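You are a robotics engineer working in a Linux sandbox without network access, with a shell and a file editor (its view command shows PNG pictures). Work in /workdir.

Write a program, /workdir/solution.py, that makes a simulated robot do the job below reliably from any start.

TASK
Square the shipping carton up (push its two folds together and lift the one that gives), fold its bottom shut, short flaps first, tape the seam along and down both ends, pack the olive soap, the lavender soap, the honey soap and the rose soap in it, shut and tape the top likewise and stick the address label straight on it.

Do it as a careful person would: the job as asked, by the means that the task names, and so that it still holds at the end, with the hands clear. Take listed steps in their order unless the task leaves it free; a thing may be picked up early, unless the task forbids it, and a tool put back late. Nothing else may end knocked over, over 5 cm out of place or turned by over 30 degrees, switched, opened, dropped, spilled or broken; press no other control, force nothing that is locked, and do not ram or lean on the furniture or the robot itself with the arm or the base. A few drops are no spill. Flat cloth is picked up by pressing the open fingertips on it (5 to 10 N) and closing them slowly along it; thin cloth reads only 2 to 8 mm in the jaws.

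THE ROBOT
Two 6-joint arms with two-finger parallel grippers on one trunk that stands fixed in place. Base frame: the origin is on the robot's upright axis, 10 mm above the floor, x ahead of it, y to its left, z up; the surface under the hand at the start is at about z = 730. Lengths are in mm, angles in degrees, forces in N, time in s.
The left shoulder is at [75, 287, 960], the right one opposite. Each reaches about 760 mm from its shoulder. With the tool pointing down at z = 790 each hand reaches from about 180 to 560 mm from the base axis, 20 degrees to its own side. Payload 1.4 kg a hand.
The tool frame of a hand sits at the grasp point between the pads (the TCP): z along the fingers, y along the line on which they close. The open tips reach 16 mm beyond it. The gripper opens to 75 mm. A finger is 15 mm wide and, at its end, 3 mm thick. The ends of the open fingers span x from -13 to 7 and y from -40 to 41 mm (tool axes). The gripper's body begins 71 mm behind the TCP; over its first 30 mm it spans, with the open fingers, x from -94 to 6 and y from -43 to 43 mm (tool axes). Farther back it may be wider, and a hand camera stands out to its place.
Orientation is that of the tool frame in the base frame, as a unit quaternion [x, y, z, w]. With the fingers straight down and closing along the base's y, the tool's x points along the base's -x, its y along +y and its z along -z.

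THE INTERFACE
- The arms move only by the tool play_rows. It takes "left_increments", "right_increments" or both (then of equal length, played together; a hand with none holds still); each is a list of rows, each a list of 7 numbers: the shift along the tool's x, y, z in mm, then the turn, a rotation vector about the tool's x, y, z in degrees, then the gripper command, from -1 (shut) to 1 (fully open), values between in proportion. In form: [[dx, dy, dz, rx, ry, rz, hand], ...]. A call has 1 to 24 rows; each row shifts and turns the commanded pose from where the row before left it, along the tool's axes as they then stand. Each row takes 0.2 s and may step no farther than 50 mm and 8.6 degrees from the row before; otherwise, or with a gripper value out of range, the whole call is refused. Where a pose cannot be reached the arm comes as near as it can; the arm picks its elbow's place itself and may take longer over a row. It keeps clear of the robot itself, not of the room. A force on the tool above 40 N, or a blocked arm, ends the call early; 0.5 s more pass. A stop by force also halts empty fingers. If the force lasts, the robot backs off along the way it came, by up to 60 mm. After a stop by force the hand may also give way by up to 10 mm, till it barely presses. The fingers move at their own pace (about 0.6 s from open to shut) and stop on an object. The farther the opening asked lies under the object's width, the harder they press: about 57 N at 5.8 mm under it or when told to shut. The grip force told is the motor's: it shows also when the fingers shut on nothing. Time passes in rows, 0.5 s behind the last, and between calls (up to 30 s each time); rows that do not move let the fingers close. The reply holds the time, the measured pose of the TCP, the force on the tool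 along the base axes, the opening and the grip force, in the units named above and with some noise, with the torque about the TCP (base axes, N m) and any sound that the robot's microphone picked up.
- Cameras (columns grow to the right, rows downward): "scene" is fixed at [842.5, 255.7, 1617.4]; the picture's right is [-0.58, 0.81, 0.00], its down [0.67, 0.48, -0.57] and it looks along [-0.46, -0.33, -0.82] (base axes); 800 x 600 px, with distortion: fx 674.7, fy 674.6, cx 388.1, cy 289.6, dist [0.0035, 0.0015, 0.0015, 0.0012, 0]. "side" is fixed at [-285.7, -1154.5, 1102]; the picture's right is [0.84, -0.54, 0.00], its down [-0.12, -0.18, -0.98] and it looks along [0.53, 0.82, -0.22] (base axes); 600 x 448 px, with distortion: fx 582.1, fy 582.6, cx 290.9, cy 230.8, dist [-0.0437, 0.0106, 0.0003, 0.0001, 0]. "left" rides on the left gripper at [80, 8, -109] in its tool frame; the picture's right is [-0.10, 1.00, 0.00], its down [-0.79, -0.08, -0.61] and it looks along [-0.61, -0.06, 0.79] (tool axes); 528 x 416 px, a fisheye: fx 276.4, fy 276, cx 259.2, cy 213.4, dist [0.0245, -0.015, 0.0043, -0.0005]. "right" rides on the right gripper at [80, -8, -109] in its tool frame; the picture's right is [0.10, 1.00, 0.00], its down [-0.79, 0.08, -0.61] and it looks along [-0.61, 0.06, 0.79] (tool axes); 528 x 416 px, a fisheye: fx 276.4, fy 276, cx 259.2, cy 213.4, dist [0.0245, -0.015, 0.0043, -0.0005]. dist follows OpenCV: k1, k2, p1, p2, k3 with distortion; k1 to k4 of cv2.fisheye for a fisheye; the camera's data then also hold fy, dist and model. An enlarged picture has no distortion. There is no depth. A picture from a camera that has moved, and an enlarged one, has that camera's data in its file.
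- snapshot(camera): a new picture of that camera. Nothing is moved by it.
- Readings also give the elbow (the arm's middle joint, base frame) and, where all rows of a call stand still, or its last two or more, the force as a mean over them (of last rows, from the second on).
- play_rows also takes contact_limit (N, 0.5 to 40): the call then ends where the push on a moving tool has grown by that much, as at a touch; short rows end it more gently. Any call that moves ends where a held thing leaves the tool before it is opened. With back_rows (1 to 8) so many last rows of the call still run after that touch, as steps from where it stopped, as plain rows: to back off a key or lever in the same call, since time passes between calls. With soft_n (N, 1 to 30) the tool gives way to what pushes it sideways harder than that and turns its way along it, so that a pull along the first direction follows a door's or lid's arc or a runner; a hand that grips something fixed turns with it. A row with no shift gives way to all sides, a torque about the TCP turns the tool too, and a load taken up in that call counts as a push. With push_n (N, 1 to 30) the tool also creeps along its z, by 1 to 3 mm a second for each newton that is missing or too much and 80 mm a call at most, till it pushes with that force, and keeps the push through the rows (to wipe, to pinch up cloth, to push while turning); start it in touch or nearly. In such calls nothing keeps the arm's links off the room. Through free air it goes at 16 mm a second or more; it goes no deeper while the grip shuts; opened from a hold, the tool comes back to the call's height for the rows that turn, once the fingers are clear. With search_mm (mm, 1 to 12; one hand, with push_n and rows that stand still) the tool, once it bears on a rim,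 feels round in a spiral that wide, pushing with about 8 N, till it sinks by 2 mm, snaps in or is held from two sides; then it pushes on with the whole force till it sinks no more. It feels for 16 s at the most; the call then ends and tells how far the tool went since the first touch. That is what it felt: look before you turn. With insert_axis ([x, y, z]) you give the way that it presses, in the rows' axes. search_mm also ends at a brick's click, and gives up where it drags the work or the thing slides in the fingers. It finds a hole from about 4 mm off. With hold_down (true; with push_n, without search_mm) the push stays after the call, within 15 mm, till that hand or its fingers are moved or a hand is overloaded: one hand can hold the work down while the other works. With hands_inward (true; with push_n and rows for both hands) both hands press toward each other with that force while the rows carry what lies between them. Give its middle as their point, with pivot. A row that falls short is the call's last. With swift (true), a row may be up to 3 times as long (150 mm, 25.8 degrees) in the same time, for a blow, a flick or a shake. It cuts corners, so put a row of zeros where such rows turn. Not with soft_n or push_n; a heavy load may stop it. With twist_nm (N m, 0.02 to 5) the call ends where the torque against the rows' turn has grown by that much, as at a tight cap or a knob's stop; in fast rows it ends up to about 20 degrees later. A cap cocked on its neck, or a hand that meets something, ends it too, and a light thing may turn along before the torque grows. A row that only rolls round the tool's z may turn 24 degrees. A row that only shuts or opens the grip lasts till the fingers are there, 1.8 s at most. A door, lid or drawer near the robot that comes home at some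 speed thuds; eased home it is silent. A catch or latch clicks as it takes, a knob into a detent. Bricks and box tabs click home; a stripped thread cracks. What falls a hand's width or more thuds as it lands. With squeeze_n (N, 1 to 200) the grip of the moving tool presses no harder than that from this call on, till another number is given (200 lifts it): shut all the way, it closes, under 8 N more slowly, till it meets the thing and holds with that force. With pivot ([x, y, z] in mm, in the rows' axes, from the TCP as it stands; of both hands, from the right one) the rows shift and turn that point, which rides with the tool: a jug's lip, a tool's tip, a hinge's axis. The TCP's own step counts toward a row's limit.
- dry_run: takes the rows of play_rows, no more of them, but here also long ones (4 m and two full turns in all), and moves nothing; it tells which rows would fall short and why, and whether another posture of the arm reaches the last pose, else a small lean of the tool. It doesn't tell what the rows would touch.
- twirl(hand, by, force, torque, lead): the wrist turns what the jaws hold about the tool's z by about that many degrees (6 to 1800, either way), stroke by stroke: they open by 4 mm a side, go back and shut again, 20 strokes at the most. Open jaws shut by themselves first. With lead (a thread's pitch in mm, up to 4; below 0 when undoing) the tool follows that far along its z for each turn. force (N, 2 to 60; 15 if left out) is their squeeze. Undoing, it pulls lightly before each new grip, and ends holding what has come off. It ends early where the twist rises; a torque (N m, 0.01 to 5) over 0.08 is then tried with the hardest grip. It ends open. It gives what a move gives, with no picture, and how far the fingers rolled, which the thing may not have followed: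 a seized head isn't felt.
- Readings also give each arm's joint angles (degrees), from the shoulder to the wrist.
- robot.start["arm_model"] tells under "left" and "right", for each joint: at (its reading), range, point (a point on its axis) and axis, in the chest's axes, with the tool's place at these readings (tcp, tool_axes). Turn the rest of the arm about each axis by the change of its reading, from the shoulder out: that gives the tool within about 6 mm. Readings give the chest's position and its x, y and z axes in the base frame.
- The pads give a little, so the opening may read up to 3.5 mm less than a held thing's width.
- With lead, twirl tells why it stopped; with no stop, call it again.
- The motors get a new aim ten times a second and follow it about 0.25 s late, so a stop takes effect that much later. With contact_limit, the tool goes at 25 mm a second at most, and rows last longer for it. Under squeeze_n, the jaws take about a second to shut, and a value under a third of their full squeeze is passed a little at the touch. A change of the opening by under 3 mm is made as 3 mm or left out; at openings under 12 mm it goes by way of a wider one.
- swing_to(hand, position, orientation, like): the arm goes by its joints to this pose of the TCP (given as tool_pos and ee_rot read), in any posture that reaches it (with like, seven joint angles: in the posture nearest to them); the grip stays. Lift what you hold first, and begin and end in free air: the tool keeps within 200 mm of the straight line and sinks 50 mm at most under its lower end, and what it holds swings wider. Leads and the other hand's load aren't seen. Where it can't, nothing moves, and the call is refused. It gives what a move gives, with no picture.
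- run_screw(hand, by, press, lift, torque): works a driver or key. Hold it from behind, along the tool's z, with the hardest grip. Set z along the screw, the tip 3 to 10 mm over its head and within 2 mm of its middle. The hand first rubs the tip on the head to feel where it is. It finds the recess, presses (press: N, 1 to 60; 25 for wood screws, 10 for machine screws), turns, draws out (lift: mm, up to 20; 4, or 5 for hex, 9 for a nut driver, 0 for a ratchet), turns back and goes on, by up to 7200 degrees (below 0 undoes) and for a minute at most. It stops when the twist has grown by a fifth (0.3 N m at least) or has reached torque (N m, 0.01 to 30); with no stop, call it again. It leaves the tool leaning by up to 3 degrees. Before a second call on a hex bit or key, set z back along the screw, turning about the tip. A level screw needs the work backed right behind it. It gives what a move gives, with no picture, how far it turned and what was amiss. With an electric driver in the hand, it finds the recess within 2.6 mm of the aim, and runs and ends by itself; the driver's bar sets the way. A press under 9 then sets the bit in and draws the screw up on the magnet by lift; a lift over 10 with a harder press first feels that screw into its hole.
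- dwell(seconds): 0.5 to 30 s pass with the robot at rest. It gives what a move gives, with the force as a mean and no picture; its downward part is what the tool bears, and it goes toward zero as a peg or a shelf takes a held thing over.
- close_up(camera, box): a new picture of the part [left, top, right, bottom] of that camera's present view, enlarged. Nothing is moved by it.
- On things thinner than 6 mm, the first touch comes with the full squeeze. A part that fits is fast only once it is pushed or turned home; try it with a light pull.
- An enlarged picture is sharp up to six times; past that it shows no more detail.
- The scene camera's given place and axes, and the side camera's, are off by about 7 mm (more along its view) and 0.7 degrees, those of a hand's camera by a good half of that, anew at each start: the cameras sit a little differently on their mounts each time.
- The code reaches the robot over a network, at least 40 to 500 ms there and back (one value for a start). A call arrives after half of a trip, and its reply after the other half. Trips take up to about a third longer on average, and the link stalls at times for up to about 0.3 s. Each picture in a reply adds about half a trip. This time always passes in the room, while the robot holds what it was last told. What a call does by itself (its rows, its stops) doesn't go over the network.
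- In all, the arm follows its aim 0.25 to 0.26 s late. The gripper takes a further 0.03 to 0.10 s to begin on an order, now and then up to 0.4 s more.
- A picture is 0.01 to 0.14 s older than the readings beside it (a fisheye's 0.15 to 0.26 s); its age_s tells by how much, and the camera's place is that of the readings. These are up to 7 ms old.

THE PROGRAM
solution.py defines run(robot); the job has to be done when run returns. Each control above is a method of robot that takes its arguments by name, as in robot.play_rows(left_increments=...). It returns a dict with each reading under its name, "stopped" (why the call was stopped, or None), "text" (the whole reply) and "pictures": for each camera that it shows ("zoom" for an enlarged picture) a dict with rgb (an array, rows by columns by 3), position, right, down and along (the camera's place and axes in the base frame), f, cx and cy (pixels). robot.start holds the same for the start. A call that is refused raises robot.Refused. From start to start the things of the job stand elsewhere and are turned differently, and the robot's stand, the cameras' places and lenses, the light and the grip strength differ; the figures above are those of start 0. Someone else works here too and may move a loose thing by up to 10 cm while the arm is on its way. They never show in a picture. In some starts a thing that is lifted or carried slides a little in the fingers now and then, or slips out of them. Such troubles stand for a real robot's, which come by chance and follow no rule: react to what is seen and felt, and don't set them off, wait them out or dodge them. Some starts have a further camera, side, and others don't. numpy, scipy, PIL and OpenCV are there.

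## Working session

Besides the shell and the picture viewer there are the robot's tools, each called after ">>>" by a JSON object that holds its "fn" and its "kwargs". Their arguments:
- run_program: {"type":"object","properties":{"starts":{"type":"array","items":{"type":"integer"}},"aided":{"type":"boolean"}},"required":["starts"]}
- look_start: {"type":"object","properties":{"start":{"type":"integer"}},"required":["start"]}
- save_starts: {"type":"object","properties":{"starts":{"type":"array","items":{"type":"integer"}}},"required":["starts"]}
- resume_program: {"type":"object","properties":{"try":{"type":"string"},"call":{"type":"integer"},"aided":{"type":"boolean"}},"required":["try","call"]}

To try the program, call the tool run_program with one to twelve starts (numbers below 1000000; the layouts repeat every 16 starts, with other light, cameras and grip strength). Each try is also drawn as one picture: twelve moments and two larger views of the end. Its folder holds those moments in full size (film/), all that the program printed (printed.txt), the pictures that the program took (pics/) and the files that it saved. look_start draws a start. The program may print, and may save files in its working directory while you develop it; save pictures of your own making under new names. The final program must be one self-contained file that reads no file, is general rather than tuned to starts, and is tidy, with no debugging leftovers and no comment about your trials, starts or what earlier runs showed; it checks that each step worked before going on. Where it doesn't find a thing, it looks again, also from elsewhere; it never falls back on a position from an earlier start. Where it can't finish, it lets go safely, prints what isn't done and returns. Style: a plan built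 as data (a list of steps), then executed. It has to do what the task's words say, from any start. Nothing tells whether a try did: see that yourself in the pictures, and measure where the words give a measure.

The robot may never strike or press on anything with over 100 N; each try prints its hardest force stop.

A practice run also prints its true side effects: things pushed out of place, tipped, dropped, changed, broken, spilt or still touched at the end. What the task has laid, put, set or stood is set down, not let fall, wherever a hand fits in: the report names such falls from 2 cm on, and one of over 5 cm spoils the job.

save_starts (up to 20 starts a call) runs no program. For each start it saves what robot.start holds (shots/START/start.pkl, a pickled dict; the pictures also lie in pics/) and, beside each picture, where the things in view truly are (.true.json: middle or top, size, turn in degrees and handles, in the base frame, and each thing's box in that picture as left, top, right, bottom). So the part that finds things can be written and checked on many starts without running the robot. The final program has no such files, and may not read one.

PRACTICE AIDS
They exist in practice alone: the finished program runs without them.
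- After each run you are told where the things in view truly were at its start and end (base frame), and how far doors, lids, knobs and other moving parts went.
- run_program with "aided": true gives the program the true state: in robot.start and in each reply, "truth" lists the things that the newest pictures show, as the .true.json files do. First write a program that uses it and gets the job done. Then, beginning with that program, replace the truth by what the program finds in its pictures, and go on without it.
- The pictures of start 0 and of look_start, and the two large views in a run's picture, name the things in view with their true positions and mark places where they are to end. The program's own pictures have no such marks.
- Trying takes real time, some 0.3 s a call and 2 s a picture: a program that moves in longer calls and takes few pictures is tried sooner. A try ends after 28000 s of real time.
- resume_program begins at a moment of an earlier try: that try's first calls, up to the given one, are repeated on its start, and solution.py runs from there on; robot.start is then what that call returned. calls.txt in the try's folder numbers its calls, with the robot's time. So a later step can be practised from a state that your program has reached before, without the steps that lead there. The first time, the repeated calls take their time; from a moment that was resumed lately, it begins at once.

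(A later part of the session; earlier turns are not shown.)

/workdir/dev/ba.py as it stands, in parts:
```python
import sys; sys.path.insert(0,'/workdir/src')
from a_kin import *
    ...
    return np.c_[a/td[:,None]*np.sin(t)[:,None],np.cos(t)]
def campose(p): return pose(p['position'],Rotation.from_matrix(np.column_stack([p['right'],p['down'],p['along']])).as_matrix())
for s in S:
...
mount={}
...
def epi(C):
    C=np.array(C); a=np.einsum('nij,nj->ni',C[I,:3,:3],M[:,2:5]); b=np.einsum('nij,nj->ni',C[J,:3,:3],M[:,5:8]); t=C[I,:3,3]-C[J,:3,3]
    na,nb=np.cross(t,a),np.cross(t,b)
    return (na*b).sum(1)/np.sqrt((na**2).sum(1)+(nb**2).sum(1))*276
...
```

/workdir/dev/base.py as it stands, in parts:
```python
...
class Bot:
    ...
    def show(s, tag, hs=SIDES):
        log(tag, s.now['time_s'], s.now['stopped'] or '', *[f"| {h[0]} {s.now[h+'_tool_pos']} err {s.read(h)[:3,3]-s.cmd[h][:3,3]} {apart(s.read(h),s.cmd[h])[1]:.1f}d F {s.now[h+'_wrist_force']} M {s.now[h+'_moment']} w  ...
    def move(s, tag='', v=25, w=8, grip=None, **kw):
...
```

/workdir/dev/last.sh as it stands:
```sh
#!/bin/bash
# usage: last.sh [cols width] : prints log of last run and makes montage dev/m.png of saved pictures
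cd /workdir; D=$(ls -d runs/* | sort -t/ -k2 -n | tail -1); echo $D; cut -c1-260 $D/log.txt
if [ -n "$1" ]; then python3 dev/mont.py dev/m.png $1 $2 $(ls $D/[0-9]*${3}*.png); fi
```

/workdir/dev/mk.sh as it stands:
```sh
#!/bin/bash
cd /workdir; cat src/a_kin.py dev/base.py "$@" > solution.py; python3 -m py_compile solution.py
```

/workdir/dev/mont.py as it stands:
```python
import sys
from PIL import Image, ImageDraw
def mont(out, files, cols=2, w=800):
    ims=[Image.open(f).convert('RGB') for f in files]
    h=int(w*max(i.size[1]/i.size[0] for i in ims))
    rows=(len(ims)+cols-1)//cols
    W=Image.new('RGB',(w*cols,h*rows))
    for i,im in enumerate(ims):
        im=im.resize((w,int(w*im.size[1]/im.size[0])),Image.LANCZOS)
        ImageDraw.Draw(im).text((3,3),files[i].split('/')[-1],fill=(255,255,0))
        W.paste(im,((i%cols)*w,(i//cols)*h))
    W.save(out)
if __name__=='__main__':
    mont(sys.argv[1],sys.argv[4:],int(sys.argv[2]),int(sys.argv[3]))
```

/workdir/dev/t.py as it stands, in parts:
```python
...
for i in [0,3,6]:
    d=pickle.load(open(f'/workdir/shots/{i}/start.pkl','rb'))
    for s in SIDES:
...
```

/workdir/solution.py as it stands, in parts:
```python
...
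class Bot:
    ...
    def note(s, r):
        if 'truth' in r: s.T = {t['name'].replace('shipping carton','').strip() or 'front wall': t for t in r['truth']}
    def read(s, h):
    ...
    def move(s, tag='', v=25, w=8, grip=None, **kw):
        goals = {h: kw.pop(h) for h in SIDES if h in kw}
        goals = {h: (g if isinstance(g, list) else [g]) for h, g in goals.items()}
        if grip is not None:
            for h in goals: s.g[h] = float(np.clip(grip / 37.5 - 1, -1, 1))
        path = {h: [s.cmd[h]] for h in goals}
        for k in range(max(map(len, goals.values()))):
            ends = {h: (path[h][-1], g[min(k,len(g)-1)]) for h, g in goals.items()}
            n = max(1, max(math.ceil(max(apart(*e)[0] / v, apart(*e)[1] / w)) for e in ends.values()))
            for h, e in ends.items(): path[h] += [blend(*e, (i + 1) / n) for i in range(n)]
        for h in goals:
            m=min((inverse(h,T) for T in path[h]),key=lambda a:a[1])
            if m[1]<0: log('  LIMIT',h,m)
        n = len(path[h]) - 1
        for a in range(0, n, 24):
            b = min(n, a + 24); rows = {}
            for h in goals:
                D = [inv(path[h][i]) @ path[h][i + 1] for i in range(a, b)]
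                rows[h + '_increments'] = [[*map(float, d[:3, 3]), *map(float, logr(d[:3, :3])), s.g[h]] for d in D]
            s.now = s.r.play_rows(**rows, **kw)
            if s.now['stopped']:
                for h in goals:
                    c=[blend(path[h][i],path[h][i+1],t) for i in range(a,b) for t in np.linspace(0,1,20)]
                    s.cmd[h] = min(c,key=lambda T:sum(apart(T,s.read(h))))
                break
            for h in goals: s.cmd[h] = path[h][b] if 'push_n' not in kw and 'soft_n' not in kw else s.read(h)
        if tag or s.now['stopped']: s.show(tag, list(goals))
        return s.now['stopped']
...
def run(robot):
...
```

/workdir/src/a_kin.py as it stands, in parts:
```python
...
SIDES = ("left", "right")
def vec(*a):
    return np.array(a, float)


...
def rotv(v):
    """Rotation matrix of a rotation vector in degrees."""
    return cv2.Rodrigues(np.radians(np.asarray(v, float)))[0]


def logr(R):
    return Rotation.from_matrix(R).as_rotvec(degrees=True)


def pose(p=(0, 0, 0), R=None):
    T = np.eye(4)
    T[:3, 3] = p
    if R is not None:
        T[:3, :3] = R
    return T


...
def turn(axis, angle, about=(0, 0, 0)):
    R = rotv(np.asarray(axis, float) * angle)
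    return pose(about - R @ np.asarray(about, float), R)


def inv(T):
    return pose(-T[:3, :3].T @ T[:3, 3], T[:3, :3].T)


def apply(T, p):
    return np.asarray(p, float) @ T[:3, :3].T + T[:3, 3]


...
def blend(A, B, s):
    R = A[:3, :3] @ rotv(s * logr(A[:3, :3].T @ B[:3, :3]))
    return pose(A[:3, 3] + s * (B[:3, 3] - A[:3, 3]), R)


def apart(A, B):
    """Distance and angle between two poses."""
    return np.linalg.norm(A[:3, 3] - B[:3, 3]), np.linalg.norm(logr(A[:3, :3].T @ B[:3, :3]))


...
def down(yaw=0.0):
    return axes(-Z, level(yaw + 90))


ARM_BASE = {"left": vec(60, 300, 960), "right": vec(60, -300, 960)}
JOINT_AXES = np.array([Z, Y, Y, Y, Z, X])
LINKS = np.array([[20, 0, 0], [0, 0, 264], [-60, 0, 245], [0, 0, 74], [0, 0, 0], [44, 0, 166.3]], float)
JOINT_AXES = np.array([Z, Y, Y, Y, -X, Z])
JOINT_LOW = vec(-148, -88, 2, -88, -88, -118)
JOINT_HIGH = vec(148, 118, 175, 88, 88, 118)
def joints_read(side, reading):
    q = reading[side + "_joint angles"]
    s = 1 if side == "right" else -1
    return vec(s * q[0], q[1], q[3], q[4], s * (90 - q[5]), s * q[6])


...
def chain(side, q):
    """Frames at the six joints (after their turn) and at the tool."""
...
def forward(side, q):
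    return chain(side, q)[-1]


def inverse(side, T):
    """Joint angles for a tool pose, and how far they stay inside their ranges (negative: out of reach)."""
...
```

```bash
cd /workdir
cat > dev/map.py <<'E'
import sys; sys.path.insert(0,'/workdir/src')
from a_kin import *
import pickle
tiles=[]
for i in range(16):
    d=pickle.load(open(f'/workdir/shots/{i}/start.pkl','rb')); p=d['pictures']['scene']
    xs=np.arange(1000,0,-3.333); ys=np.arange(500,-833,-3.333)
    G=np.stack([*np.meshgrid(xs,ys,indexing='ij'),np.full((len(xs),len(ys)),740.)],-1)-p['position']
    z=G@p['along']; u=p['cx']+p['f']*(G@p['right'])/z; v=p['cy']+p['f']*(G@p['down'])/z
    im=cv2.remap(p['rgb'],u.astype('f'),v.astype('f'),cv2.INTER_LINEAR)[:300,:400,::-1].copy()
    for x in (200,400,600,800): cv2.line(im,(0,int((1000-x)*.3)),(400,int((1000-x)*.3)),(0,160,0))
    for y in (300,0,-300,-600): cv2.line(im,(int((500-y)*.3),0),(int((500-y)*.3),300),(0,160,0) if y else (0,255,255))
    cv2.putText(im,str(i),(5,20),0,.7,(255,255,255),2)
    tiles.append(im)
cv2.imwrite('/workdir/dev/m.png',np.vstack([np.hstack(tiles[k:k+4]) for k in range(0,16,4)]))
E
python3 dev/map.py; grep -ho '{"name": "red tape gun[^}]*}' shots/*/pics/*.true.json | head; python3 -c "
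import pickle
for D in ['runs/004_start2','runs/004_start4']:
  T={}
  for s in pickle.load(open(D+'/shots.pkl','rb')): T.update(s['truth'])
  for k,v in T.items():
    if 'soap' not in k and 'flap' not in k and 'wall' not in k: print(v)
"
```

```text
{'name': 'shipping carton inside', 'top': [456.0, -119.0, 818.0], 'size': [208.0, 138.0], 'yaw': -82.0}
{'name': 'address label', 'centre': [604.0, 130.0, 815.0], 'size': [60.0, 90.0, 0.0], 'yaw': -82.0, 'tilt': 0, 'foot_top_z': [814.0, 816.0]}
{'name': 'label feeder', 'centre': [641.0, 136.0, 777.0], 'size': [120.0, 118.0, 75.0], 'yaw': -82.0, 'tilt': 0, 'foot_top_z': [740.0, 815.0]}
{'name': 'red tape gun', 'centre': [606.0, -492.0, 769.0], 'size': [307.0, 125.0, 58.0], 'yaw': 18.0, 'tilt': 0, 'foot_top_z': [740.0, 798.0], 'handles': [[523.0, -538.0, 769.0]]}
{'name': 'shipping carton inside', 'top': [320.0, -80.0, 821.0], 'size': [208.0, 138.0], 'yaw': -89.0}
{'name': 'address label', 'centre': [498.0, 149.0, 817.0], 'size': [60.0, 90.0, 0.0], 'yaw': -89.0, 'tilt': 0, 'foot_top_z': [816.0, 818.0]}
{'name': 'label feeder', 'centre': [536.0, 150.0, 780.0], 'size': [120.0, 118.0, 75.0], 'yaw': -89.0, 'tilt': 0, 'foot_top_z': [742.0, 817.0]}
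{'name': 'red tape gun', 'centre': [421.0, -469.0, 771.0], 'size': [307.0, 125.0, 58.0], 'yaw': 11.0, 'tilt': 0, 'foot_top_z': [742.0, 800.0], 'handles': [[333.0, -504.0, 771.0]]}
{'name': 'carton leaflet', 'centre': [760.0, -176.0, 875.0], 'size': [420.0, 193.0, 265.0], 'yaw': -89.0, 'tilt': 0, 'foot_top_z': [742.0, 1008.0]}
```

View /workdir/dev/m.png

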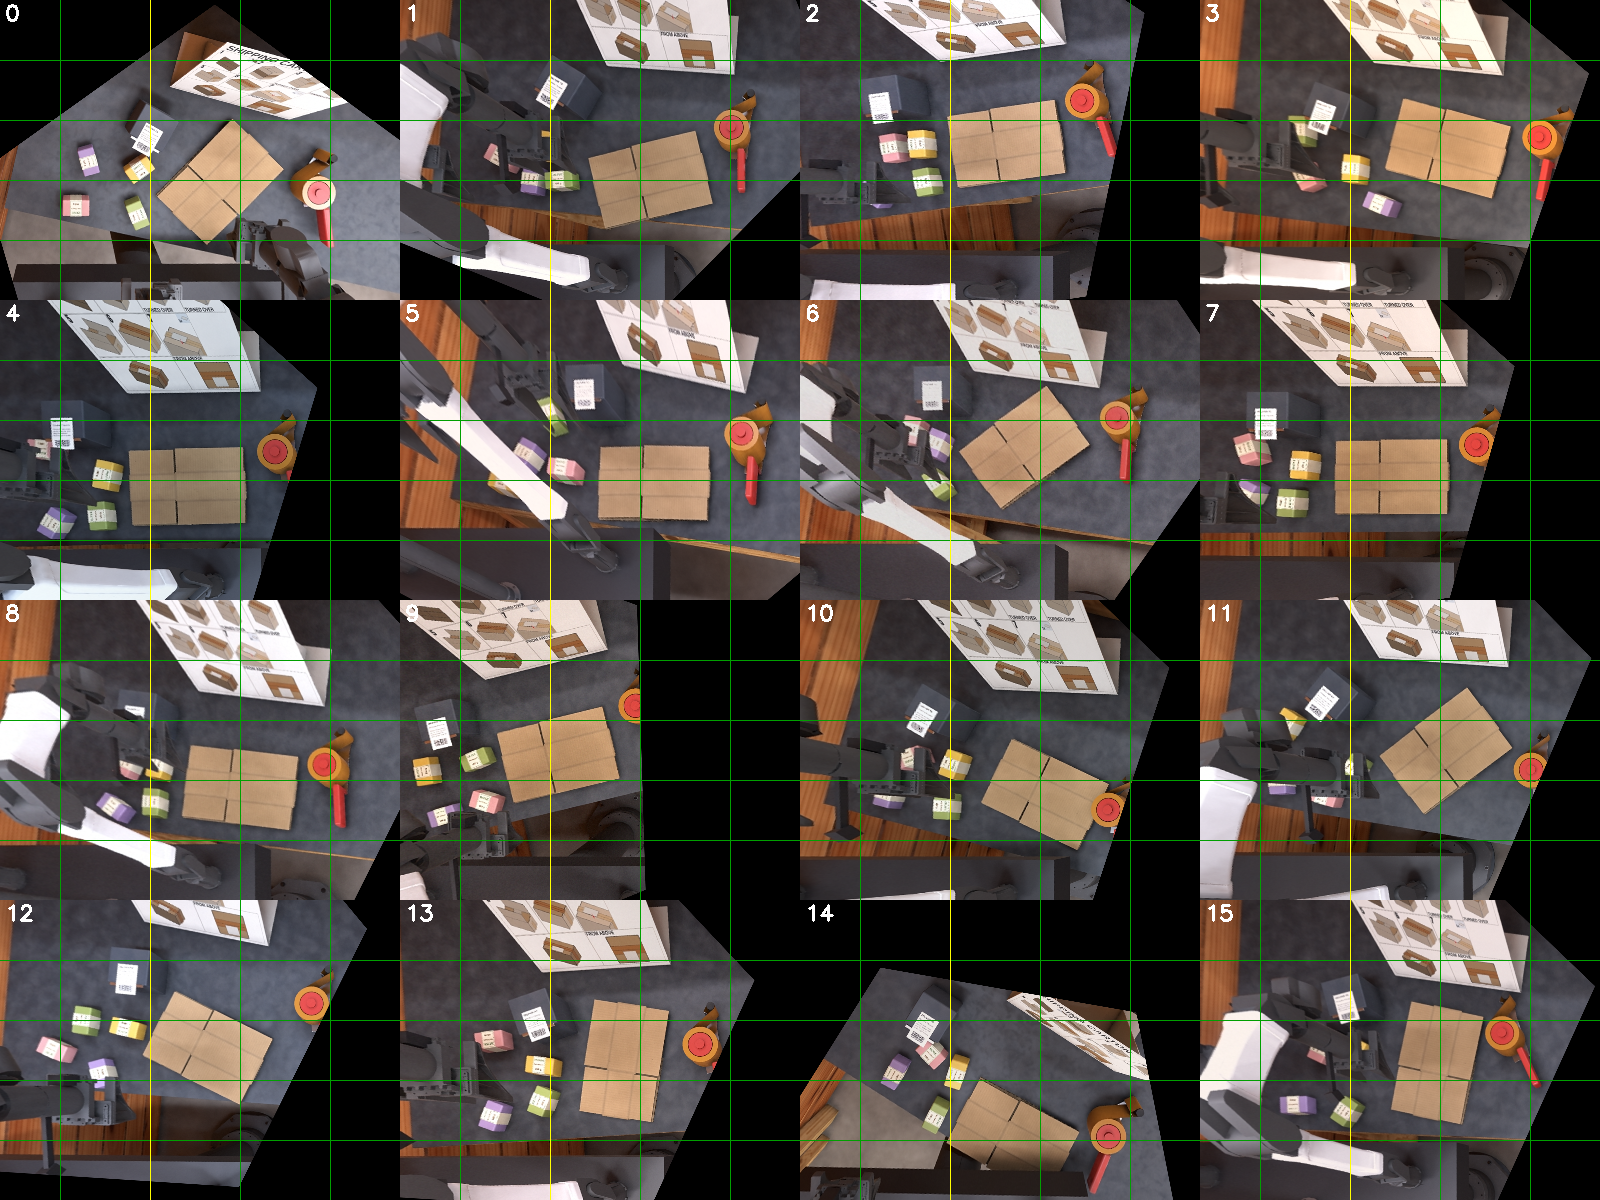

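```bash
cd /workdir
python3 dev/ba.py runs/004_start4 | tail -32
```

```text
   left mount [ 1.44  0.54  0.24 -0.02 -0.05  0.99]
   left comp [0.   0.01 0.01 0.52 1.22 0.  ]
   right off [-2.51  0.38  0.38  2.71 -0.29  2.1 ]
   right mount [-0.98  0.76  1.68 -0.59  0.26  0.88]
   right comp [-0.   -0.02  0.03  0.6   1.45  0.  ]
['off', 'mount', 'comp', 'lash', 'dir'] 0.6490209389149884
   left off [-4.15  0.2  -0.81 -2.95  3.94  1.81]
   left mount [ 1.28  0.61  0.13 -0.02 -0.04  0.94]
   left comp [-0.    0.01  0.04  0.37  0.46  0.  ]
   left lash [ 0.    0.2  -0.81  0.13  0.07 -0.  ]
   left dir [-0.13 -0.07 -0.06 -0.12 -0.22 -0.16]
   right off [-2.74 -0.08  0.56  2.97 -0.4   2.29]
   right mount [-1.25  1.06  1.62 -0.53  0.24  0.75]
   right comp [-0.    0.02 -0.08  0.61  0.78 -0.  ]
   right lash [-0.   -0.08  0.56 -0.15  0.06 -0.  ]
   right dir [-0.19 -0.12 -0.14 -0.29 -0.24 -0.36]
['off', 'mount', 'comp', 'lash', 'dir', 'scale', 'base'] 0.5866606690736706
   left off [-1.6  -1.02  0.35 -2.98  3.99  1.74]
   left mount [ 0.77  0.41  0.28 -0.03  0.04  1.09]
   left comp [-0.    0.27 -0.22  0.18  2.21  0.  ]
   left lash [ 0.   -1.01  0.35  0.22  0.01 -0.  ]
   left dir [-0.13 -0.07 -0.06 -0.13 -0.21 -0.16]
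   left scale [-0.2  -4.28 -0.87 -0.75  0.79  0.25]
   left base [-0.96 -0.1  -0.2  -0.28 -0.09 -1.6 ]
   right off [-0.76  1.96 -0.4   2.14 -0.65  2.3 ]
   right mount [-1.27  1.1   1.63 -0.51  0.23  0.75]
   right comp [ 0.   -0.32  0.21  1.26  0.24  0.  ]
   right lash [-0.    1.84 -0.4  -0.11  0.   -0.  ]
   right dir [-0.18 -0.1  -0.11 -0.26 -0.23 -0.32]
   right scale [-0.14  5.14  0.26  0.87 -0.76 -0.06]
   right base [ 0.96  0.1   0.2   0.81  0.09 -0.76]
free 0.18563649153355266 [1.28 1.3  1.2  0.2  0.23 0.22]
```

```bash
cd /workdir; cat > dev/ba2.py <<'E'
import sys; sys.path.insert(0,'/workdir/dev')
from ba import *
Q=np.array([s['q'] for s in S]); H=np.array([SIDES.index(s['cam']) for s in S]); G=np.array([s['g'] for s in S]); Dr=np.array([s['dir'] for s in S])
def fk(Q):
    R=np.tile(np.eye(3),(len(Q),1,1)); p=np.array([ARM_BASE[SIDES[h]] for h in H])
    for k in range(6):
        R=R@Rotation.from_rotvec(np.radians(Q[:,k:k+1])*JOINT_AXES[k]).as_matrix(); p=p+R@LINKS[k]
    T=np.tile(np.eye(4),(len(Q),1,1)); T[:,:3,:3]=R; T[:,:3,3]=p; return T
def mod(x,B):
    x=x.reshape(2,-1,6); Mo=np.array([pose(x[k,0,:3]*5)@turn(x[k,0,3:],1,mount[h][:3,3])@mount[h] for k,h in enumerate(SIDES)])
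    return fk(Q+sum(x[H,1+i]*b for i,b in enumerate(B)))@Mo[H]
def fit(B,x0=None):
    x=np.zeros((2,1+len(B),6))
    if x0 is not None: x[:,:x0.shape[1]]=x0
    x=x.ravel()
    for fs in ([8,5,3,2,1,1,.5,.5] if x0 is None else [1,.7,.5,.5,.5]):
        e=epi(mod(x,B)); Jm=np.array([(epi(mod(x+d*1e-3,B))-e)/1e-3 for d in np.eye(len(x))]).T; w=1/(1+(e/fs)**2)
        x=x-np.linalg.solve((Jm.T*w)@Jm+np.eye(len(x))*.3,(Jm.T*w)@e+.3*x)
    return x.reshape(2,-1,6),np.median(abs(epi(mod(x,B))))
B=[np.ones_like(Q),Dr,G]
x0,e=fit(B); print(e)
for k in [1,2,3,4,5,6,8,10,12]:
    x,e=fit(B+[np.sin(np.radians(k*Q)),np.cos(np.radians(k*Q))],x0); print(k,round(e,3),np.hypot(x[:,-1],x[:,-2]).ravel())
E
python3 dev/ba2.py runs/004_start4;  python3 dev/ba2.py runs/004_start2 | tail -10
```

```text
left [[-0.0969, -0.7869, -0.6094, 80.202], [0.9953, -0.0772, -0.0585, 7.5789], [-0.001, -0.6123, 0.7907, -109.6562], [0.0, 0.0, 0.0, 1.0]]
right [[0.0986, -0.7869, -0.6092, 79.9807], [0.9951, 0.0775, 0.061, -8.703], [-0.0008, -0.6122, 0.7907, -109.0774], [0.0, 0.0, 0.0, 1.0]]
22670
0.6615577054399822
1 0.625 [0.23 2.25 0.23 0.21 0.22 0.39 1.1  0.63 0.5  0.73 0.72 0.81]
2 0.615 [0.1  0.6  0.39 0.51 0.39 0.14 0.28 0.5  0.06 0.15 0.49 0.19]
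3 0.597 [0.07 0.36 0.31 0.38 0.2  0.12 0.16 0.37 0.05 0.12 0.27 0.2 ]
4 0.589 [0.05 0.2  0.18 0.21 0.12 0.1  0.13 0.19 0.06 0.09 0.18 0.24]
5 0.593 [0.03 0.12 0.09 0.14 0.09 0.08 0.09 0.07 0.05 0.04 0.12 0.24]
6 0.605 [0.02 0.09 0.04 0.11 0.09 0.05 0.07 0.03 0.05 0.11 0.09 0.19]
8 0.59 [0.04 0.05 0.04 0.08 0.07 0.03 0.07 0.05 0.07 0.21 0.12 0.09]
10 0.578 [0.06 0.07 0.03 0.08 0.13 0.1  0.04 0.12 0.07 0.06 0.13 0.17]
12 0.575 [0.06 0.08 0.06 0.09 0.07 0.04 0.04 0.1  0.04 0.13 0.09 0.08]
0.5094701289344957
1 0.441 [0.08 0.8  0.64 0.83 1.15 0.19 0.18 2.72 0.61 0.33 1.43 0.42]
2 0.433 [0.02 0.1  0.16 0.2  0.4  0.08 0.03 0.84 0.17 0.1  0.65 0.1 ]
3 0.433 [0.03 0.05 0.06 0.08 0.18 0.06 0.02 0.29 0.06 0.06 0.4  0.08]
4 0.436 [0.05 0.05 0.04 0.05 0.13 0.06 0.02 0.19 0.05 0.04 0.25 0.07]
5 0.437 [0.09 0.06 0.05 0.03 0.11 0.07 0.03 0.14 0.04 0.07 0.2  0.04]
6 0.438 [0.11 0.09 0.07 0.01 0.08 0.07 0.04 0.07 0.04 0.11 0.18 0.07]
8 0.439 [0.1  0.13 0.11 0.02 0.06 0.02 0.1  0.04 0.05 0.08 0.11 0.07]
10 0.451 [0.06 0.1  0.07 0.04 0.1  0.04 0.08 0.09 0.07 0.04 0.07 0.11]
12 0.448 [0.03 0.09 0.06 0.03 0.1  0.04 0.05 0.08 0.08 0.06 0.1  0.07]
```

```bash
cd /workdir; python3 - <<'E'
s=open('src/a_kin.py').read()
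s=s.replace("JOINT_AXES = np.array([Z, Y, Y, Y, Z, X])\n","")
s+='''

LINK_MASS = vec(0.15, 1.47, 0.98, 0.47, 0.40, 0.75)
LINK_MIDDLE = np.array([[10, 0, 0], [0, 0, 132], [-54, 0, 122], [0, 0, 55], [-35, 0, 3], [0, 0, 75]], float)
JOINT_GIVE = vec(0, 0.1, 0.1, 0.4, 0.4, 0.4)


def sag(side, q):
    """Degrees by which the joints yield to the arm's weight, unseen by the motors."""
    frames = chain(side, q)
    middles = np.array([apply(T, m) for T, m in zip(frames, LINK_MIDDLE)])
    torque = np.zeros(6)
    for j in range(6):
        arm = LINK_MASS[j:] @ (middles[j:] - frames[j][:3, 3])
        torque[j] = 9.81e-3 * vec(-arm[1], arm[0], 0) @ frames[j][:3, :3] @ JOINT_AXES[j]
    return JOINT_GIVE * torque
'''
open('src/a_kin.py','w').write(s)
E
cat > src/b_rig.py <<'E'


# ---------------------------------------------------------------- the robot

class Trouble(Exception):
    """A step did not come out as it should."""


def camera_pose(picture):
    R = np.column_stack([picture["right"], picture["down"], picture["along"]])
    return pose(picture["position"], Rotation.from_matrix(R).as_matrix())


class View:
    """A picture together with the place and lens of its camera."""

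    def __init__(self, picture, place):
        self.rgb = np.ascontiguousarray(picture["rgb"])
        self.place = place
        self.focal = vec(picture["f"], picture.get("fy", picture["f"]))
        self.centre = vec(picture["cx"], picture["cy"])
        self.fisheye = picture.get("model") == "fisheye"
        self.dist = picture.get("dist")

    def stretch(self, t):
        k = self.dist
        return 1 + t**2 * (k[0] + t**2 * (k[1] + t**2 * (k[2] + t**2 * k[3])))

    def project(self, points):
        p = apply(inv(self.place), points)
        if self.fisheye:
            r = np.maximum(np.hypot(p[..., 0], p[..., 1]), 1e-9)
            t = np.minimum(np.arctan2(r, p[..., 2]), 1.7)
            scale = t * self.stretch(t) / r
        else:
            scale = 1 / np.maximum(p[..., 2], 1.0)
        return p[..., :2] * scale[..., None] * self.focal + self.centre

    def own_rays(self, pixels):
        a = (np.asarray(pixels, float) - self.centre) / self.focal
        r = np.maximum(np.linalg.norm(a, axis=-1, keepdims=True), 1e-9)
        t = np.arctan(r)
        if self.fisheye:
            for _ in range(8):
                t = r / self.stretch(t)
        return np.concatenate([a / r * np.sin(t), np.cos(t)], axis=-1)

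    def rays(self, pixels):
        return self.own_rays(pixels) @ self.place[:3, :3].T

    def on_level(self, pixels, z):
        d = self.rays(pixels)
        return self.place[:3, 3] + d * (z - self.place[2, 3]) / np.minimum(d[..., 2:], -1e-3)

    def sample(self, points, image=None):
        """Colours (or another layer's values) seen at a 2-D array of points; zero outside the picture."""
        uv = self.project(points).astype(np.float32)
        return cv2.remap(self.rgb if image is None else image, uv[..., 0], uv[..., 1], cv2.INTER_LINEAR)


class Hand:
    """One arm: what it was last told, and how its true pose differs from the motors' readings."""

    def __init__(self, side, reading):
        self.side = side
        self.offsets = np.zeros(6)
        self.mount = None
        self.mount_error = np.eye(4)
        self.note(reading)
        self.aim = self.read
        self.opening = self.width

    def note(self, reading):
        side = self.side
        self.read = forward(side, joints_read(side, reading))
        self.read[:3, 3] = reading[side + "_tool_pos"]
        self.force = vec(*reading.get(side + "_mean force", reading[side + "_wrist_force"]))
        self.moment = vec(*reading[side + "_moment"])
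        self.width = reading[side + "_gripper_width"]

    def to_true(self, T):
        q = inverse(self.side, T)[0] + self.offsets
        return forward(self.side, q + sag(self.side, q))

    def to_read(self, T):
        q = inverse(self.side, T)[0]
        return forward(self.side, np.clip(q - sag(self.side, q) - self.offsets, JOINT_LOW + 0.5, JOINT_HIGH - 0.5))

    @property
    def pose(self):
        return self.to_true(self.read)

    @property
    def goal(self):
        return self.to_true(self.aim)


class Rig:
    """Moves the hands through true poses and takes pictures."""

    def __init__(self, robot):
        self.robot = robot
        self.hands = {side: Hand(side, robot.start) for side in SIDES}
        self.reply = robot.start

    def __getitem__(self, side):
        return self.hands[side]

    def note(self, reply):
        self.reply = reply
        for hand in self.hands.values():
            hand.note(reply)

    def move(self, paths, speed=150.0, spin=40.0, **options):
        """Take each hand through its list of poses (mm and degrees a second). Tells why it stopped early, if so."""
        paths = {side: list(np.reshape(path, (-1, 4, 4))) for side, path in paths.items()}
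        aims = {side: [self[side].aim] for side in paths}
        for k in range(max(map(len, paths.values()))):
            legs = {side: (aims[side][-1], self[side].to_read(path[min(k, len(path) - 1)]))
                    for side, path in paths.items()}
            spans = np.array([apart(*leg) for leg in legs.values()])
            n = max(1, math.ceil((spans / (0.2 * min(speed, 240), 0.2 * min(spin, 42))).max()))
            for side, leg in legs.items():
                aims[side] += [blend(*leg, (i + 1) / n) for i in range(n)]
        total = len(aims[side]) - 1
        for first in range(0, total, 24):
            parts = {side: aims[side][first:first + 25] for side in paths}
            rows = {side + "_increments": [self.row(side, A, B) for A, B in zip(part, part[1:])]
                    for side, part in parts.items()}
            self.note(self.robot.play_rows(**rows, **options))
            stopped = self.reply["stopped"]
            for side, part in parts.items():
                self[side].aim = self.nearest(part, self[side].read) if stopped else part[-1]
            if stopped:
                return stopped
        return None

    def row(self, side, A, B):
        step = inv(A) @ B
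        grip = np.clip(self[side].opening / 37.5 - 1, -1, 1)
        return [float(v) for v in (*step[:3, 3], *logr(step[:3, :3]), grip)]

    @staticmethod
    def nearest(part, T):
        between = [blend(A, B, s) for A, B in zip(part, part[1:]) for s in np.linspace(0, 1, 12)]
        return min(between, key=lambda A: sum(apart(A, T)))

    def swing(self, goals, **options):
        """Go to the poses by the joints."""
        ends = {side: (inverse(side, self[side].goal)[0], inverse(side, T)[0]) for side, T in goals.items()}
        n = 1
        while True:
            paths = {side: [forward(side, a + (b - a) * i / n) for i in range(n + 1)] for side, (a, b) in ends.items()}
            worst = max((vec(*apart(A, B)) / (45, 8)).max() for path in paths.values() for A, B in zip(path, path[1:]))
            if worst <= 1:
                return self.move({side: path[1:] for side, path in paths.items()}, **{"speed": 240, "spin": 42, **options})
            n = math.ceil(n * worst)

    def grip(self, openings, squeeze=200):
        for side, opening in openings.items():
            self[side].opening = opening
        rows = {side + "_increments": [self.row(side, np.eye(4), np.eye(4))] * 2 for side in openings}
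        self.note(self.robot.play_rows(**rows, squeeze_n=squeeze))

    def rest(self, seconds=0.5):
        self.note(self.robot.dwell(seconds=seconds))

    def look(self, side, box=None):
        if box is None:
            picture = self.robot.snapshot(camera=side)["pictures"][side]
        else:
            picture = self.robot.close_up(camera=side, box=[int(v) for v in box])["pictures"]["zoom"]
        hand = self[side]
        read = camera_pose(picture) @ inv(hand.mount)
        view = View(picture, hand.to_true(read) @ hand.mount @ hand.mount_error)
        view.side, view.read = side, read
        return view
E
cat > src/c_cal.py <<'E'


# ---------------------------------------------------------------- self-calibration

SURVEY_JOINTS = [  # the right arm's; the left one mirrors them
    (-5, -12, 118, 72, 0, 0), (-30, 5, 95, 70, 25, -45), (-28, 20, 85, 70, 35, -95), (-5, 22, 95, 35, 0, -60),
    (22, 5, 125, 5, -5, -15), (28, -18, 150, -15, -35, 20), (15, -25, 130, 20, -45, 60), (20, 12, 90, 60, -40, 95),
    (25, 20, 90, 68, -10, 50), (10, -10, 125, 60, 25, 10), (-15, -20, 150, 5, 45, -30), (0, -25, 120, 50, 10, 0),
]


def survey_pose(side, q):
    return forward(side, vec(*q) * (1 if side == "right" else vec(-1, 1, 1, 1, -1, -1)))


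def own_hand_mask(view, mount):
    """Pixels of a hand camera that are not taken up by that hand."""
    mask = np.full(view.rgb.shape[:2], 255, np.uint8)
    tool = view.place @ inv(mount)
    blocks = [[(x, y, z) for x, z in ((10, -66), (-100, -66), (10, -105), (-100, -105), (-5, -200), (-90, -200))
               for y in (a, a + 20)] for a in range(-90, 90, 20)]
    for s in (-1, 1):
        blocks.append([(x, s * y, z) for x, y, z in ((10, 33, 22), (10, 45, 22), (-16, 33, 22), (-16, 45, 22),
                                                     (0, 33, -75), (0, 85, -75), (-85, 33, -75), (-85, 85, -75))])
    for block in blocks:
        cv2.fillConvexPoly(mask, cv2.convexHull(view.project(apply(tool, block)).astype(np.int32)), 0)
    v, u = np.indices(mask.shape)
    mask[np.hypot(u - view.centre[0], v - view.centre[1]) > 1.05 * view.focal[0]] = 0
    return mask


def features(view, mount):
    grey = cv2.cvtColor(view.rgb, cv2.COLOR_RGB2GRAY)
    points, marks = cv2.SIFT_create(1500, contrastThreshold=0.02).detectAndCompute(grey, own_hand_mask(view, mount))
    if len(points) < 2:
        return np.zeros((2, 3)), np.zeros((2, 128), np.float32)
    return view.own_rays(np.array([p.pt for p in points]) - 0.25), np.sqrt(marks / marks.sum(1, keepdims=True))


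def match(first, second):
    likeness = first[1] @ second[1].T
    rows = np.arange(len(likeness))
    best = likeness.argmax(1)
    mutual = likeness.argmax(0)[best] == rows
    top = likeness[rows, best]
    likeness[rows, best] = 0
    good = mutual & (1 - top < 0.5 * (1 - likeness.max(1)))
    return first[0][good], second[0][best[good]]


def calibrate(rig, views):
    """Find the joints' zero errors and the cameras' seats that make all pictures agree with each other."""
    found = [features(view, rig[view.side].mount) for view in views]
    pairs = [(i, j, *match(found[i], found[j])) for i in range(len(views)) for j in range(i)]
    first, second = (np.concatenate([np.full(len(p[2]), p[k]) for p in pairs]) for k in (0, 1))
    rays = [np.concatenate([p[k] for p in pairs]) for k in (2, 3)]

    def adopt(x):
        for side, values in zip(SIDES, x.reshape(2, 12)):
            rig[side].offsets = values[:6].copy()
            rig[side].mount_error = pose(values[6:9], rotv(values[9:]))
        for view in views:
            hand = rig[view.side]
            view.place = hand.to_true(view.read) @ hand.mount @ hand.mount_error

    def misses(x):
        adopt(x)
        places = np.array([view.place for view in views])
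        a, b = (np.einsum("nij,nj->ni", places[k, :3, :3], r) for k, r in zip((first, second), rays))
        base = places[first, :3, 3] - places[second, :3, 3]
        na, nb = np.cross(base, a), np.cross(base, b)
        return 276 * (na * b).sum(1) / np.sqrt((na**2).sum(1) + (nb**2).sum(1) + 1e-9)

    spread = np.tile([2, 1, 1, 2, 2, 2, 2.5, 2.5, 4, 0.4, 0.4, 0.4], 2)
    prior = 30 / spread**2
    x = np.zeros(24)
    for scale in (20, 12, 8, 5, 3, 2, 1.5, 1, 1, 0.7, 0.7, 0.7):
        miss = misses(x)
        slopes = np.array([(misses(x + 0.01 * d) - miss) / 0.01 for d in np.eye(24)])
        weighted = slopes / (1 + (miss / scale)**2)
        x = x - np.linalg.solve(weighted @ slopes.T + np.diag(prior), weighted @ miss + prior * x)
    return np.median(np.abs(misses(x)))


def survey(rig):
    for side in SIDES:
        rig[side].mount = inv(rig[side].read) @ camera_pose(rig.robot.snapshot(camera=side)["pictures"][side])
    views = []
    for q in SURVEY_JOINTS:
        rig.swing({side: survey_pose(side, q) for side in SIDES})
        rig.rest()
        for side in SIDES:
            view = rig.look(side)
            view.seat = inv(rig[side].read) @ view.read @ rig[side].mount
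            views.append(view)
    for side in SIDES:
        own = [view for view in views if view.side == side]
        seats = np.array([view.seat for view in own])
        mount = pose(seats[:, :3, 3].mean(0), Rotation.from_matrix(seats[:, :3, :3]).mean().as_matrix())
        for view in own:
            view.read = view.read @ rig[side].mount @ inv(mount)
        rig[side].mount = mount
    return views, calibrate(rig, views)
E
cat > dev/base.py <<'E'

import pickle, time, os, sys, traceback
np.set_printoptions(precision=1, suppress=True, linewidth=200)
_LOG = open('log.txt', 'w') if not os.environ.get('OFFLINE') else sys.stdout
def log(*a):
    print(*a, file=_LOG); _LOG.flush()

class Spy:
    """dev wrapper: counts calls, keeps truth, saves debug pictures"""
    def __init__(s, robot):
        s.r=robot; s.start=robot.start; s.Refused=robot.Refused; s.n=0; s.T={}; s.k=0; s.cams={}; s.see(robot.start)
    def see(s,r):
        for t in r.get('truth',[]): s.T[t['name'].replace('shipping carton','').strip() or 'front wall']=dict(t,n=s.n)
    def __getattr__(s,name):
        def call(**kw):
            s.n+=1; r=getattr(s.r,name)(**kw); s.see(r)
            if name in('play_rows','dwell'):
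                extra=[l for l in r['text'].split('\n') if not l.startswith(('left_','right_','chest','time_s','left joints','right joints'))]
                if extra: log(f'  [{s.n}]',' / '.join(extra)[:150])
            return r
        return call
    def zoom(s, cam, p, size, tag=''):
        if cam not in s.cams: s.cams[cam] = s.start['pictures'][cam] if cam in s.start['pictures'] else s.snapshot(camera=cam)['pictures'][cam]
        c = s.cams[cam]; d = np.asarray(p) - c['position']; z = d @ c['along']
        u, v = c['cx'] + c['f'] * (d @ c['right'])/z, c['cy'] + c['f'] * (d @ c['down'])/z; r = c['f'] * size / z / 2
        H,W=c['rgb'].shape[:2]; r=min(r,W/2-2); u=np.clip(u,r,W-r); v=np.clip(v,.75*r,H-.75*r)
        s.save(s.close_up(camera=cam,box=[int(a) for a in (u - r, v - .75 * r, u + r, v + .75 * r)])['pictures']['zoom']['rgb'],cam+'_'+tag)
    def save(s,rgb,tag):
        cv2.imwrite(f'{s.k:03d}_{tag}.png',rgb[...,::-1]); s.k+=1
    def carton(s, tag=''):
        f=s.T.get('front wall',{})
        log('  T',tag, f.get('centre'), f.get('yaw'), f.get('tilt'),'' if f.get('n')==s.n else '(old)', ' '.join(f"{'K' if n.startswith('back') else n[0].upper()}{n.split()[1][0]}={t['now']:.0f}" for n, t in sorted(s.T.items(),key=lambda a:a[0].split()[::-1]) if 'now' in t and t['n']==s.n))
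def show(rig,tag,hs=SIDES):
    log(f'[{rig.robot.n}]',tag,*[f"| {h[0]} {rig[h].pose[:3,3]} e{rig[h].read[:3,3]-rig[h].aim[:3,3]} {apart(rig[h].read,rig[h].aim)[1]:.1f}d F{rig[h].force} M{(rig[h].moment*100).astype(int)} w{rig[h].width}" for h in ([hs] if isinstance(hs,str) else hs)])
def keep(rig,name,**more):
    rig.rest()
    pickle.dump(dict(hands={h:vars(rig[h]) for h in SIDES},T=rig.robot.T,cams=rig.robot.cams,n=rig.robot.n,**more),open(name+'.pkl','wb')); log('KEPT',name,'at call',rig.robot.n)
def load(robot,path):
    d=pickle.load(open('/workdir/runs/'+path+'.pkl','rb')); spy=Spy(robot); spy.T={**d['T'],**spy.T}; spy.n=d['n']; spy.cams=d['cams']; rig=Rig(spy)
    for h in SIDES: vars(rig[h]).update(d['hands'][h])
    return rig,spy,d
E
cat > dev/mk.sh <<'E'
#!/bin/bash
cd /workdir; cat src/*.py dev/base.py "$@" > solution.py; python3 -m py_compile solution.py; cat src/*.py > dev/lib.py
E
cat > dev/exp.py <<'E'

def run(robot):
    spy=Spy(robot); rig=Rig(spy); t=time.process_time()
    views,e=survey(rig); log('resid',e,time.process_time()-t)
    for h in SIDES: log(h,rig[h].offsets,rig[h].mount_error[:3,3],logr(rig[h].mount_error[:3,:3]))
    pickle.dump([vars(v) for v in views],open('views.pkl','wb'))
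    for v in views[:2]: spy.save(v.rgb//2+(own_hand_mask(v,rig[v.side].mount)[...,None]>0)*(v.rgb//2),'mask')
    g=spy.T['red tape gun']; log(g); c=vec(*g['centre']); vs=[]
    for d,tilt,yaw in [((-60,0,130),0,0),((-20,-40,110),0,50),((-20,40,110),0,-60),((60,0,80),0,0)]:
        rig.swing({'right':pose(c+d,down(yaw+g['yaw']-10))}); rig.rest(); v=rig.look('right'); vs.append(v)
        u=v.project(c); vs.append(rig.look('right',[max(0,u[0]-150),max(0,u[1]-130),min(528,u[0]+150),u[1]+130])); spy.save(vs[-1].rgb,'gun')
    pickle.dump([vars(v) for v in vs],open('gun.pkl','wb'))
    rig.swing({h:survey_pose(h,SURVEY_JOINTS[0]) for h in SIDES})
    keep(rig,'cal')
E
dev/mk.sh dev/exp.py
```

```text
(no output)
```

>>> {"fn": "run_program", "kwargs": {"starts": [7], "aided": true}}

```text
start 7: the program ran to its end; ended at 78 s after 68 calls; force stops 0; side effects: none; picture: runs/005_start7/film.png
truly, at the start (base frame, mm): shipping carton middle [412.0, -76.0, 735.0], turned -89.0 degrees; olive soap middle [323.0, 152.0, 750.0], turned 177.0 degrees; shipping carton inside top [372.0, -76.0, 812.0], turned -89.0 degrees; lavender soap middle [348.0, 287.0, 750.0], turned -26.0 degrees; honey soap middle [444.0, 115.0, 750.0], turned -3.0 degrees; rose soap middle [493.0, 283.0, 750.0], turned -161.0 degrees; address label middle [551.0, 151.0, 808.0], turned -89.0 degrees; shipping carton left bottom flap middle [331.0, -42.0, 742.0], turned to 0.0 degrees (shut 90.0, open 0.0); shipping carton front bottom flap middle [328.0, -77.0, 735.0], turned to 0.0 degrees (shut 90.0, open 0.0); shipping carton left wall middle [411.0, -41.0, 742.0], turned to 2.0 degrees (shut 90.0, open 0.0); shipping carton back bottom flap middle [330.0,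 -227.0, 744.0], turned to 0.0 degrees (shut 90.0, open 0.0); shipping carton left top flap middle [491.0, -39.0, 742.0], turned to 0.0 degrees (shut 90.0, open 0.0); label feeder middle [589.0, 152.0, 771.0], turned -89.0 degrees; shipping carton back wall middle [414.0, -226.0, 744.0], turned to 178.0 degrees (shut 90.0, open 0.0); shipping carton front top flap middle [496.0, -74.0, 735.0], turned to 0.0 degrees (shut 90.0, open 0.0); shipping carton right bottom flap middle [335.0, -262.0, 738.0], turned to -0.0 degrees (shut 90.0, open 0.0)
truly, at the end (base frame, mm): shipping carton middle [412.0, -76.0, 735.0], turned -89.0 degrees; olive soap middle [323.0, 152.0, 750.0], turned 177.0 degrees; shipping carton inside top [372.0, -76.0, 812.0], turned -89.0 degrees; lavender soap middle [348.0, 287.0, 750.0], turned -26.0 degrees; honey soap middle [444.0, 115.0, 750.0], turned -3.0 degrees; rose soap middle [493.0, 283.0, 750.0], turned -161.0 degrees; address label middle [551.0, 151.0, 808.0], turned -89.0 degrees; shipping carton right bottom flap middle [335.0, -262.0, 738.0], turned to -0.0 degrees (shut 90.0, open 0.0); shipping carton back bottom flap middle [330.0, -227.0, 744.0], turned to 0.0 degrees (shut 90.0, open 0.0); shipping carton right wall middle [415.0, -261.0, 738.0], turned to 2.0 degrees (shut 90.0, open 0.0); shipping carton back wall middle [414.0, -226.0, 744.0], turned to 178.0 degrees (shut 90.0, open 0.0); shipping carton right top flap middle [495.0, -260.0, 738.0], turned to -0.0 degrees (shut 90.0, open 0.0); shipping carton front bottom flap middle [328.0, -77.0, 735.0], turned to 0.0 degrees (shut 90.0, open 0.0); shipping carton back top flap middle [498.0, -224.0, 744.0], turned to 0.0 degrees (shut 90.0, open 0.0); red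 tape gun middle [472.0, -466.0, 762.0], turned 11.0 degrees; shipping carton left bottom flap middle [331.0, -42.0, 742.0], turned to 0.0 degrees (shut 90.0, open 0.0)
truly, parts that move: shipping carton left bottom flap turns from 90 (shut) to 0 (open) degrees: 0 at the start, 0 to 0 on the way, 0 at the end; shipping carton front bottom flap turns from 90 (shut) to 0 (open) degrees: 0 at the start, 0 to 0 on the way, 0 at the end; shipping carton left wall turns from 90 (shut) to 0 (open) degrees: 2 at the start, 2 to 2 on the way, 2 at the end; shipping carton back bottom flap turns from 90 (shut) to 0 (open) degrees: 0 at the start, 0 to 0 on the way, 0 at the end; shipping carton left top flap turns from 90 (shut) to 0 (open) degrees: 0 at the start, 0 to 0 on the way, 0 at the end; shipping carton back wall turns from 90 (shut) to 0 (open) degrees: 178 at the start, 178 to 178 on the way, 178 at the end; shipping carton front top flap turns from 90 (shut) to 0 (open) degrees: 0 at the start, 0 to 0 on the way, 0 at the end; shipping carton right bottom flap turns from 90 (shut) to 0 (open) degrees: -0 at the start, -0 to -0 on the way, -0 at the end
```

```bash
cd /workdir; dev/last.sh 3 528
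```

```text
runs/005_start7
resid 0.4154867265782596 4.016280017000001
left [-1.5 -1.3 -0.2 -0.8  0.4 -1. ] [ 2.1  2.9 -2.6] [-0.1  0.2 -0. ]
right [-0.9 -1.3  0.2  2.5 -0.2  1.3] [-0.2  0.7  3.3] [-0.2  0.2  0.3]
{'name': 'red tape gun', 'centre': [472.0, -466.0, 762.0], 'size': [307.0, 125.0, 58.0], 'yaw': 11.0, 'tilt': 0, 'foot_top_z': [733.0, 791.0], 'handles': [[383.0, -501.0, 762.0]], 'n': 50}
KEPT cal at call 68
```

View /workdir/dev/m.png

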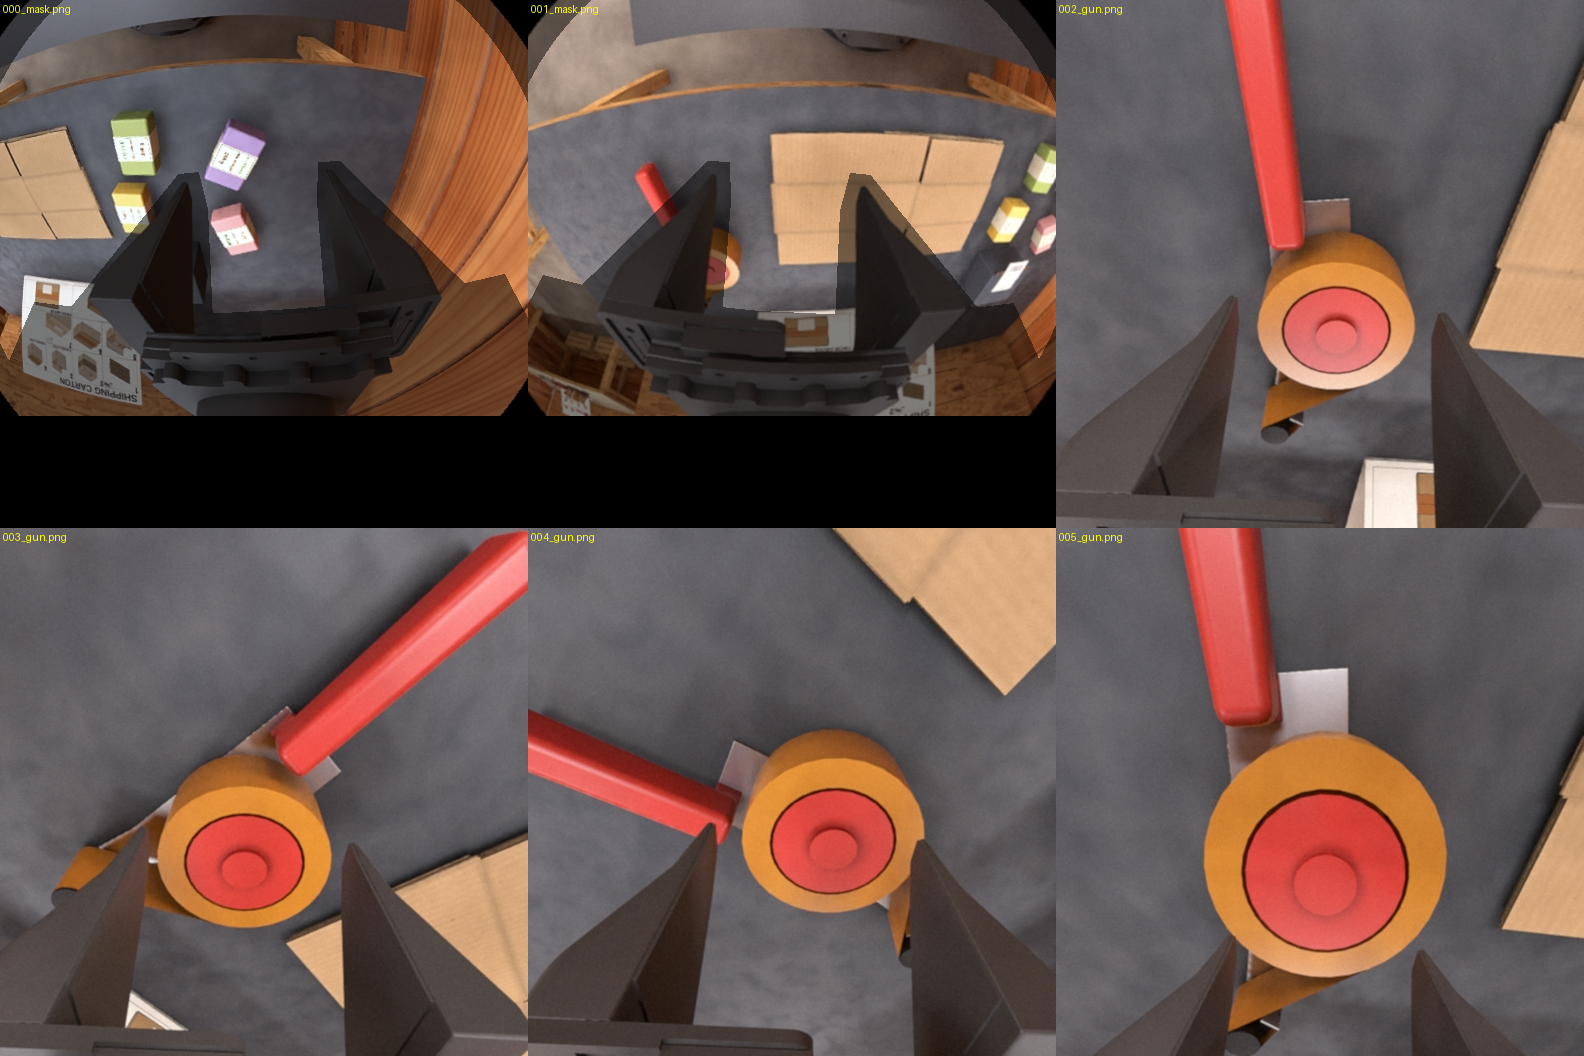

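```bash
cd /workdir; cat > dev/u.py <<'E'
import sys,os; sys.path.insert(0,'/workdir/dev')
from lib import *
import pickle,glob
np.set_printoptions(precision=1,suppress=True,linewidth=200)
def views(path):
    out=[]
    for d in pickle.load(open(path,'rb')):
        v=View.__new__(View); vars(v).update(d); out.append(v)
    return out
def plan_view(v,F,xr,yr,z,res=0.5,grid=20):
    xs=np.arange(xr[0],xr[1],res); ys=np.arange(yr[1],yr[0],-res)
    G=np.stack([*np.meshgrid(xs,ys),np.full((len(ys),len(xs)),float(z))],-1)
    im=v.sample(apply(F,G))[...,::-1].copy(); o=im.copy()
    if grid:
        for x in range(int(np.ceil(xr[0]/grid))*grid,xr[1],grid):
            u=int(round((x-xr[0])/res)); cv2.line(o,(u,0),(u,9999),(0,255,0) if x else (0,255,255)); cv2.putText(im,str(x),(u+1,10),0,.33,(255,255,255))
        for y in range(int(np.ceil(yr[0]/grid))*grid,yr[1],grid):
            u=int(round((yr[1]-y)/res)); cv2.line(o,(0,u),(9999,u),(0,255,0) if y else (0,255,255)); cv2.putText(im,str(y),(1,u-1),0,.33,(255,255,255))
    return cv2.addWeighted(im,.75,o,.25,0)
E
cat > dev/t.py <<'E'
from u import *
V=views('/workdir/runs/005_start7/gun.pkl'); F=pose((383,-501,733),rotv(Z*11))
A=[plan_view(V[k],F,(-70,270),(-40,100),z,.43) for k,z in [(1,53),(3,53),(7,53),(0,45),(2,45),(4,45)]]
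cv2.imwrite('/workdir/dev/m.png',np.hstack([np.vstack(A[:3]),np.vstack(A[3:])]))
E
python3 dev/t.py
```

```text
(no output)
```

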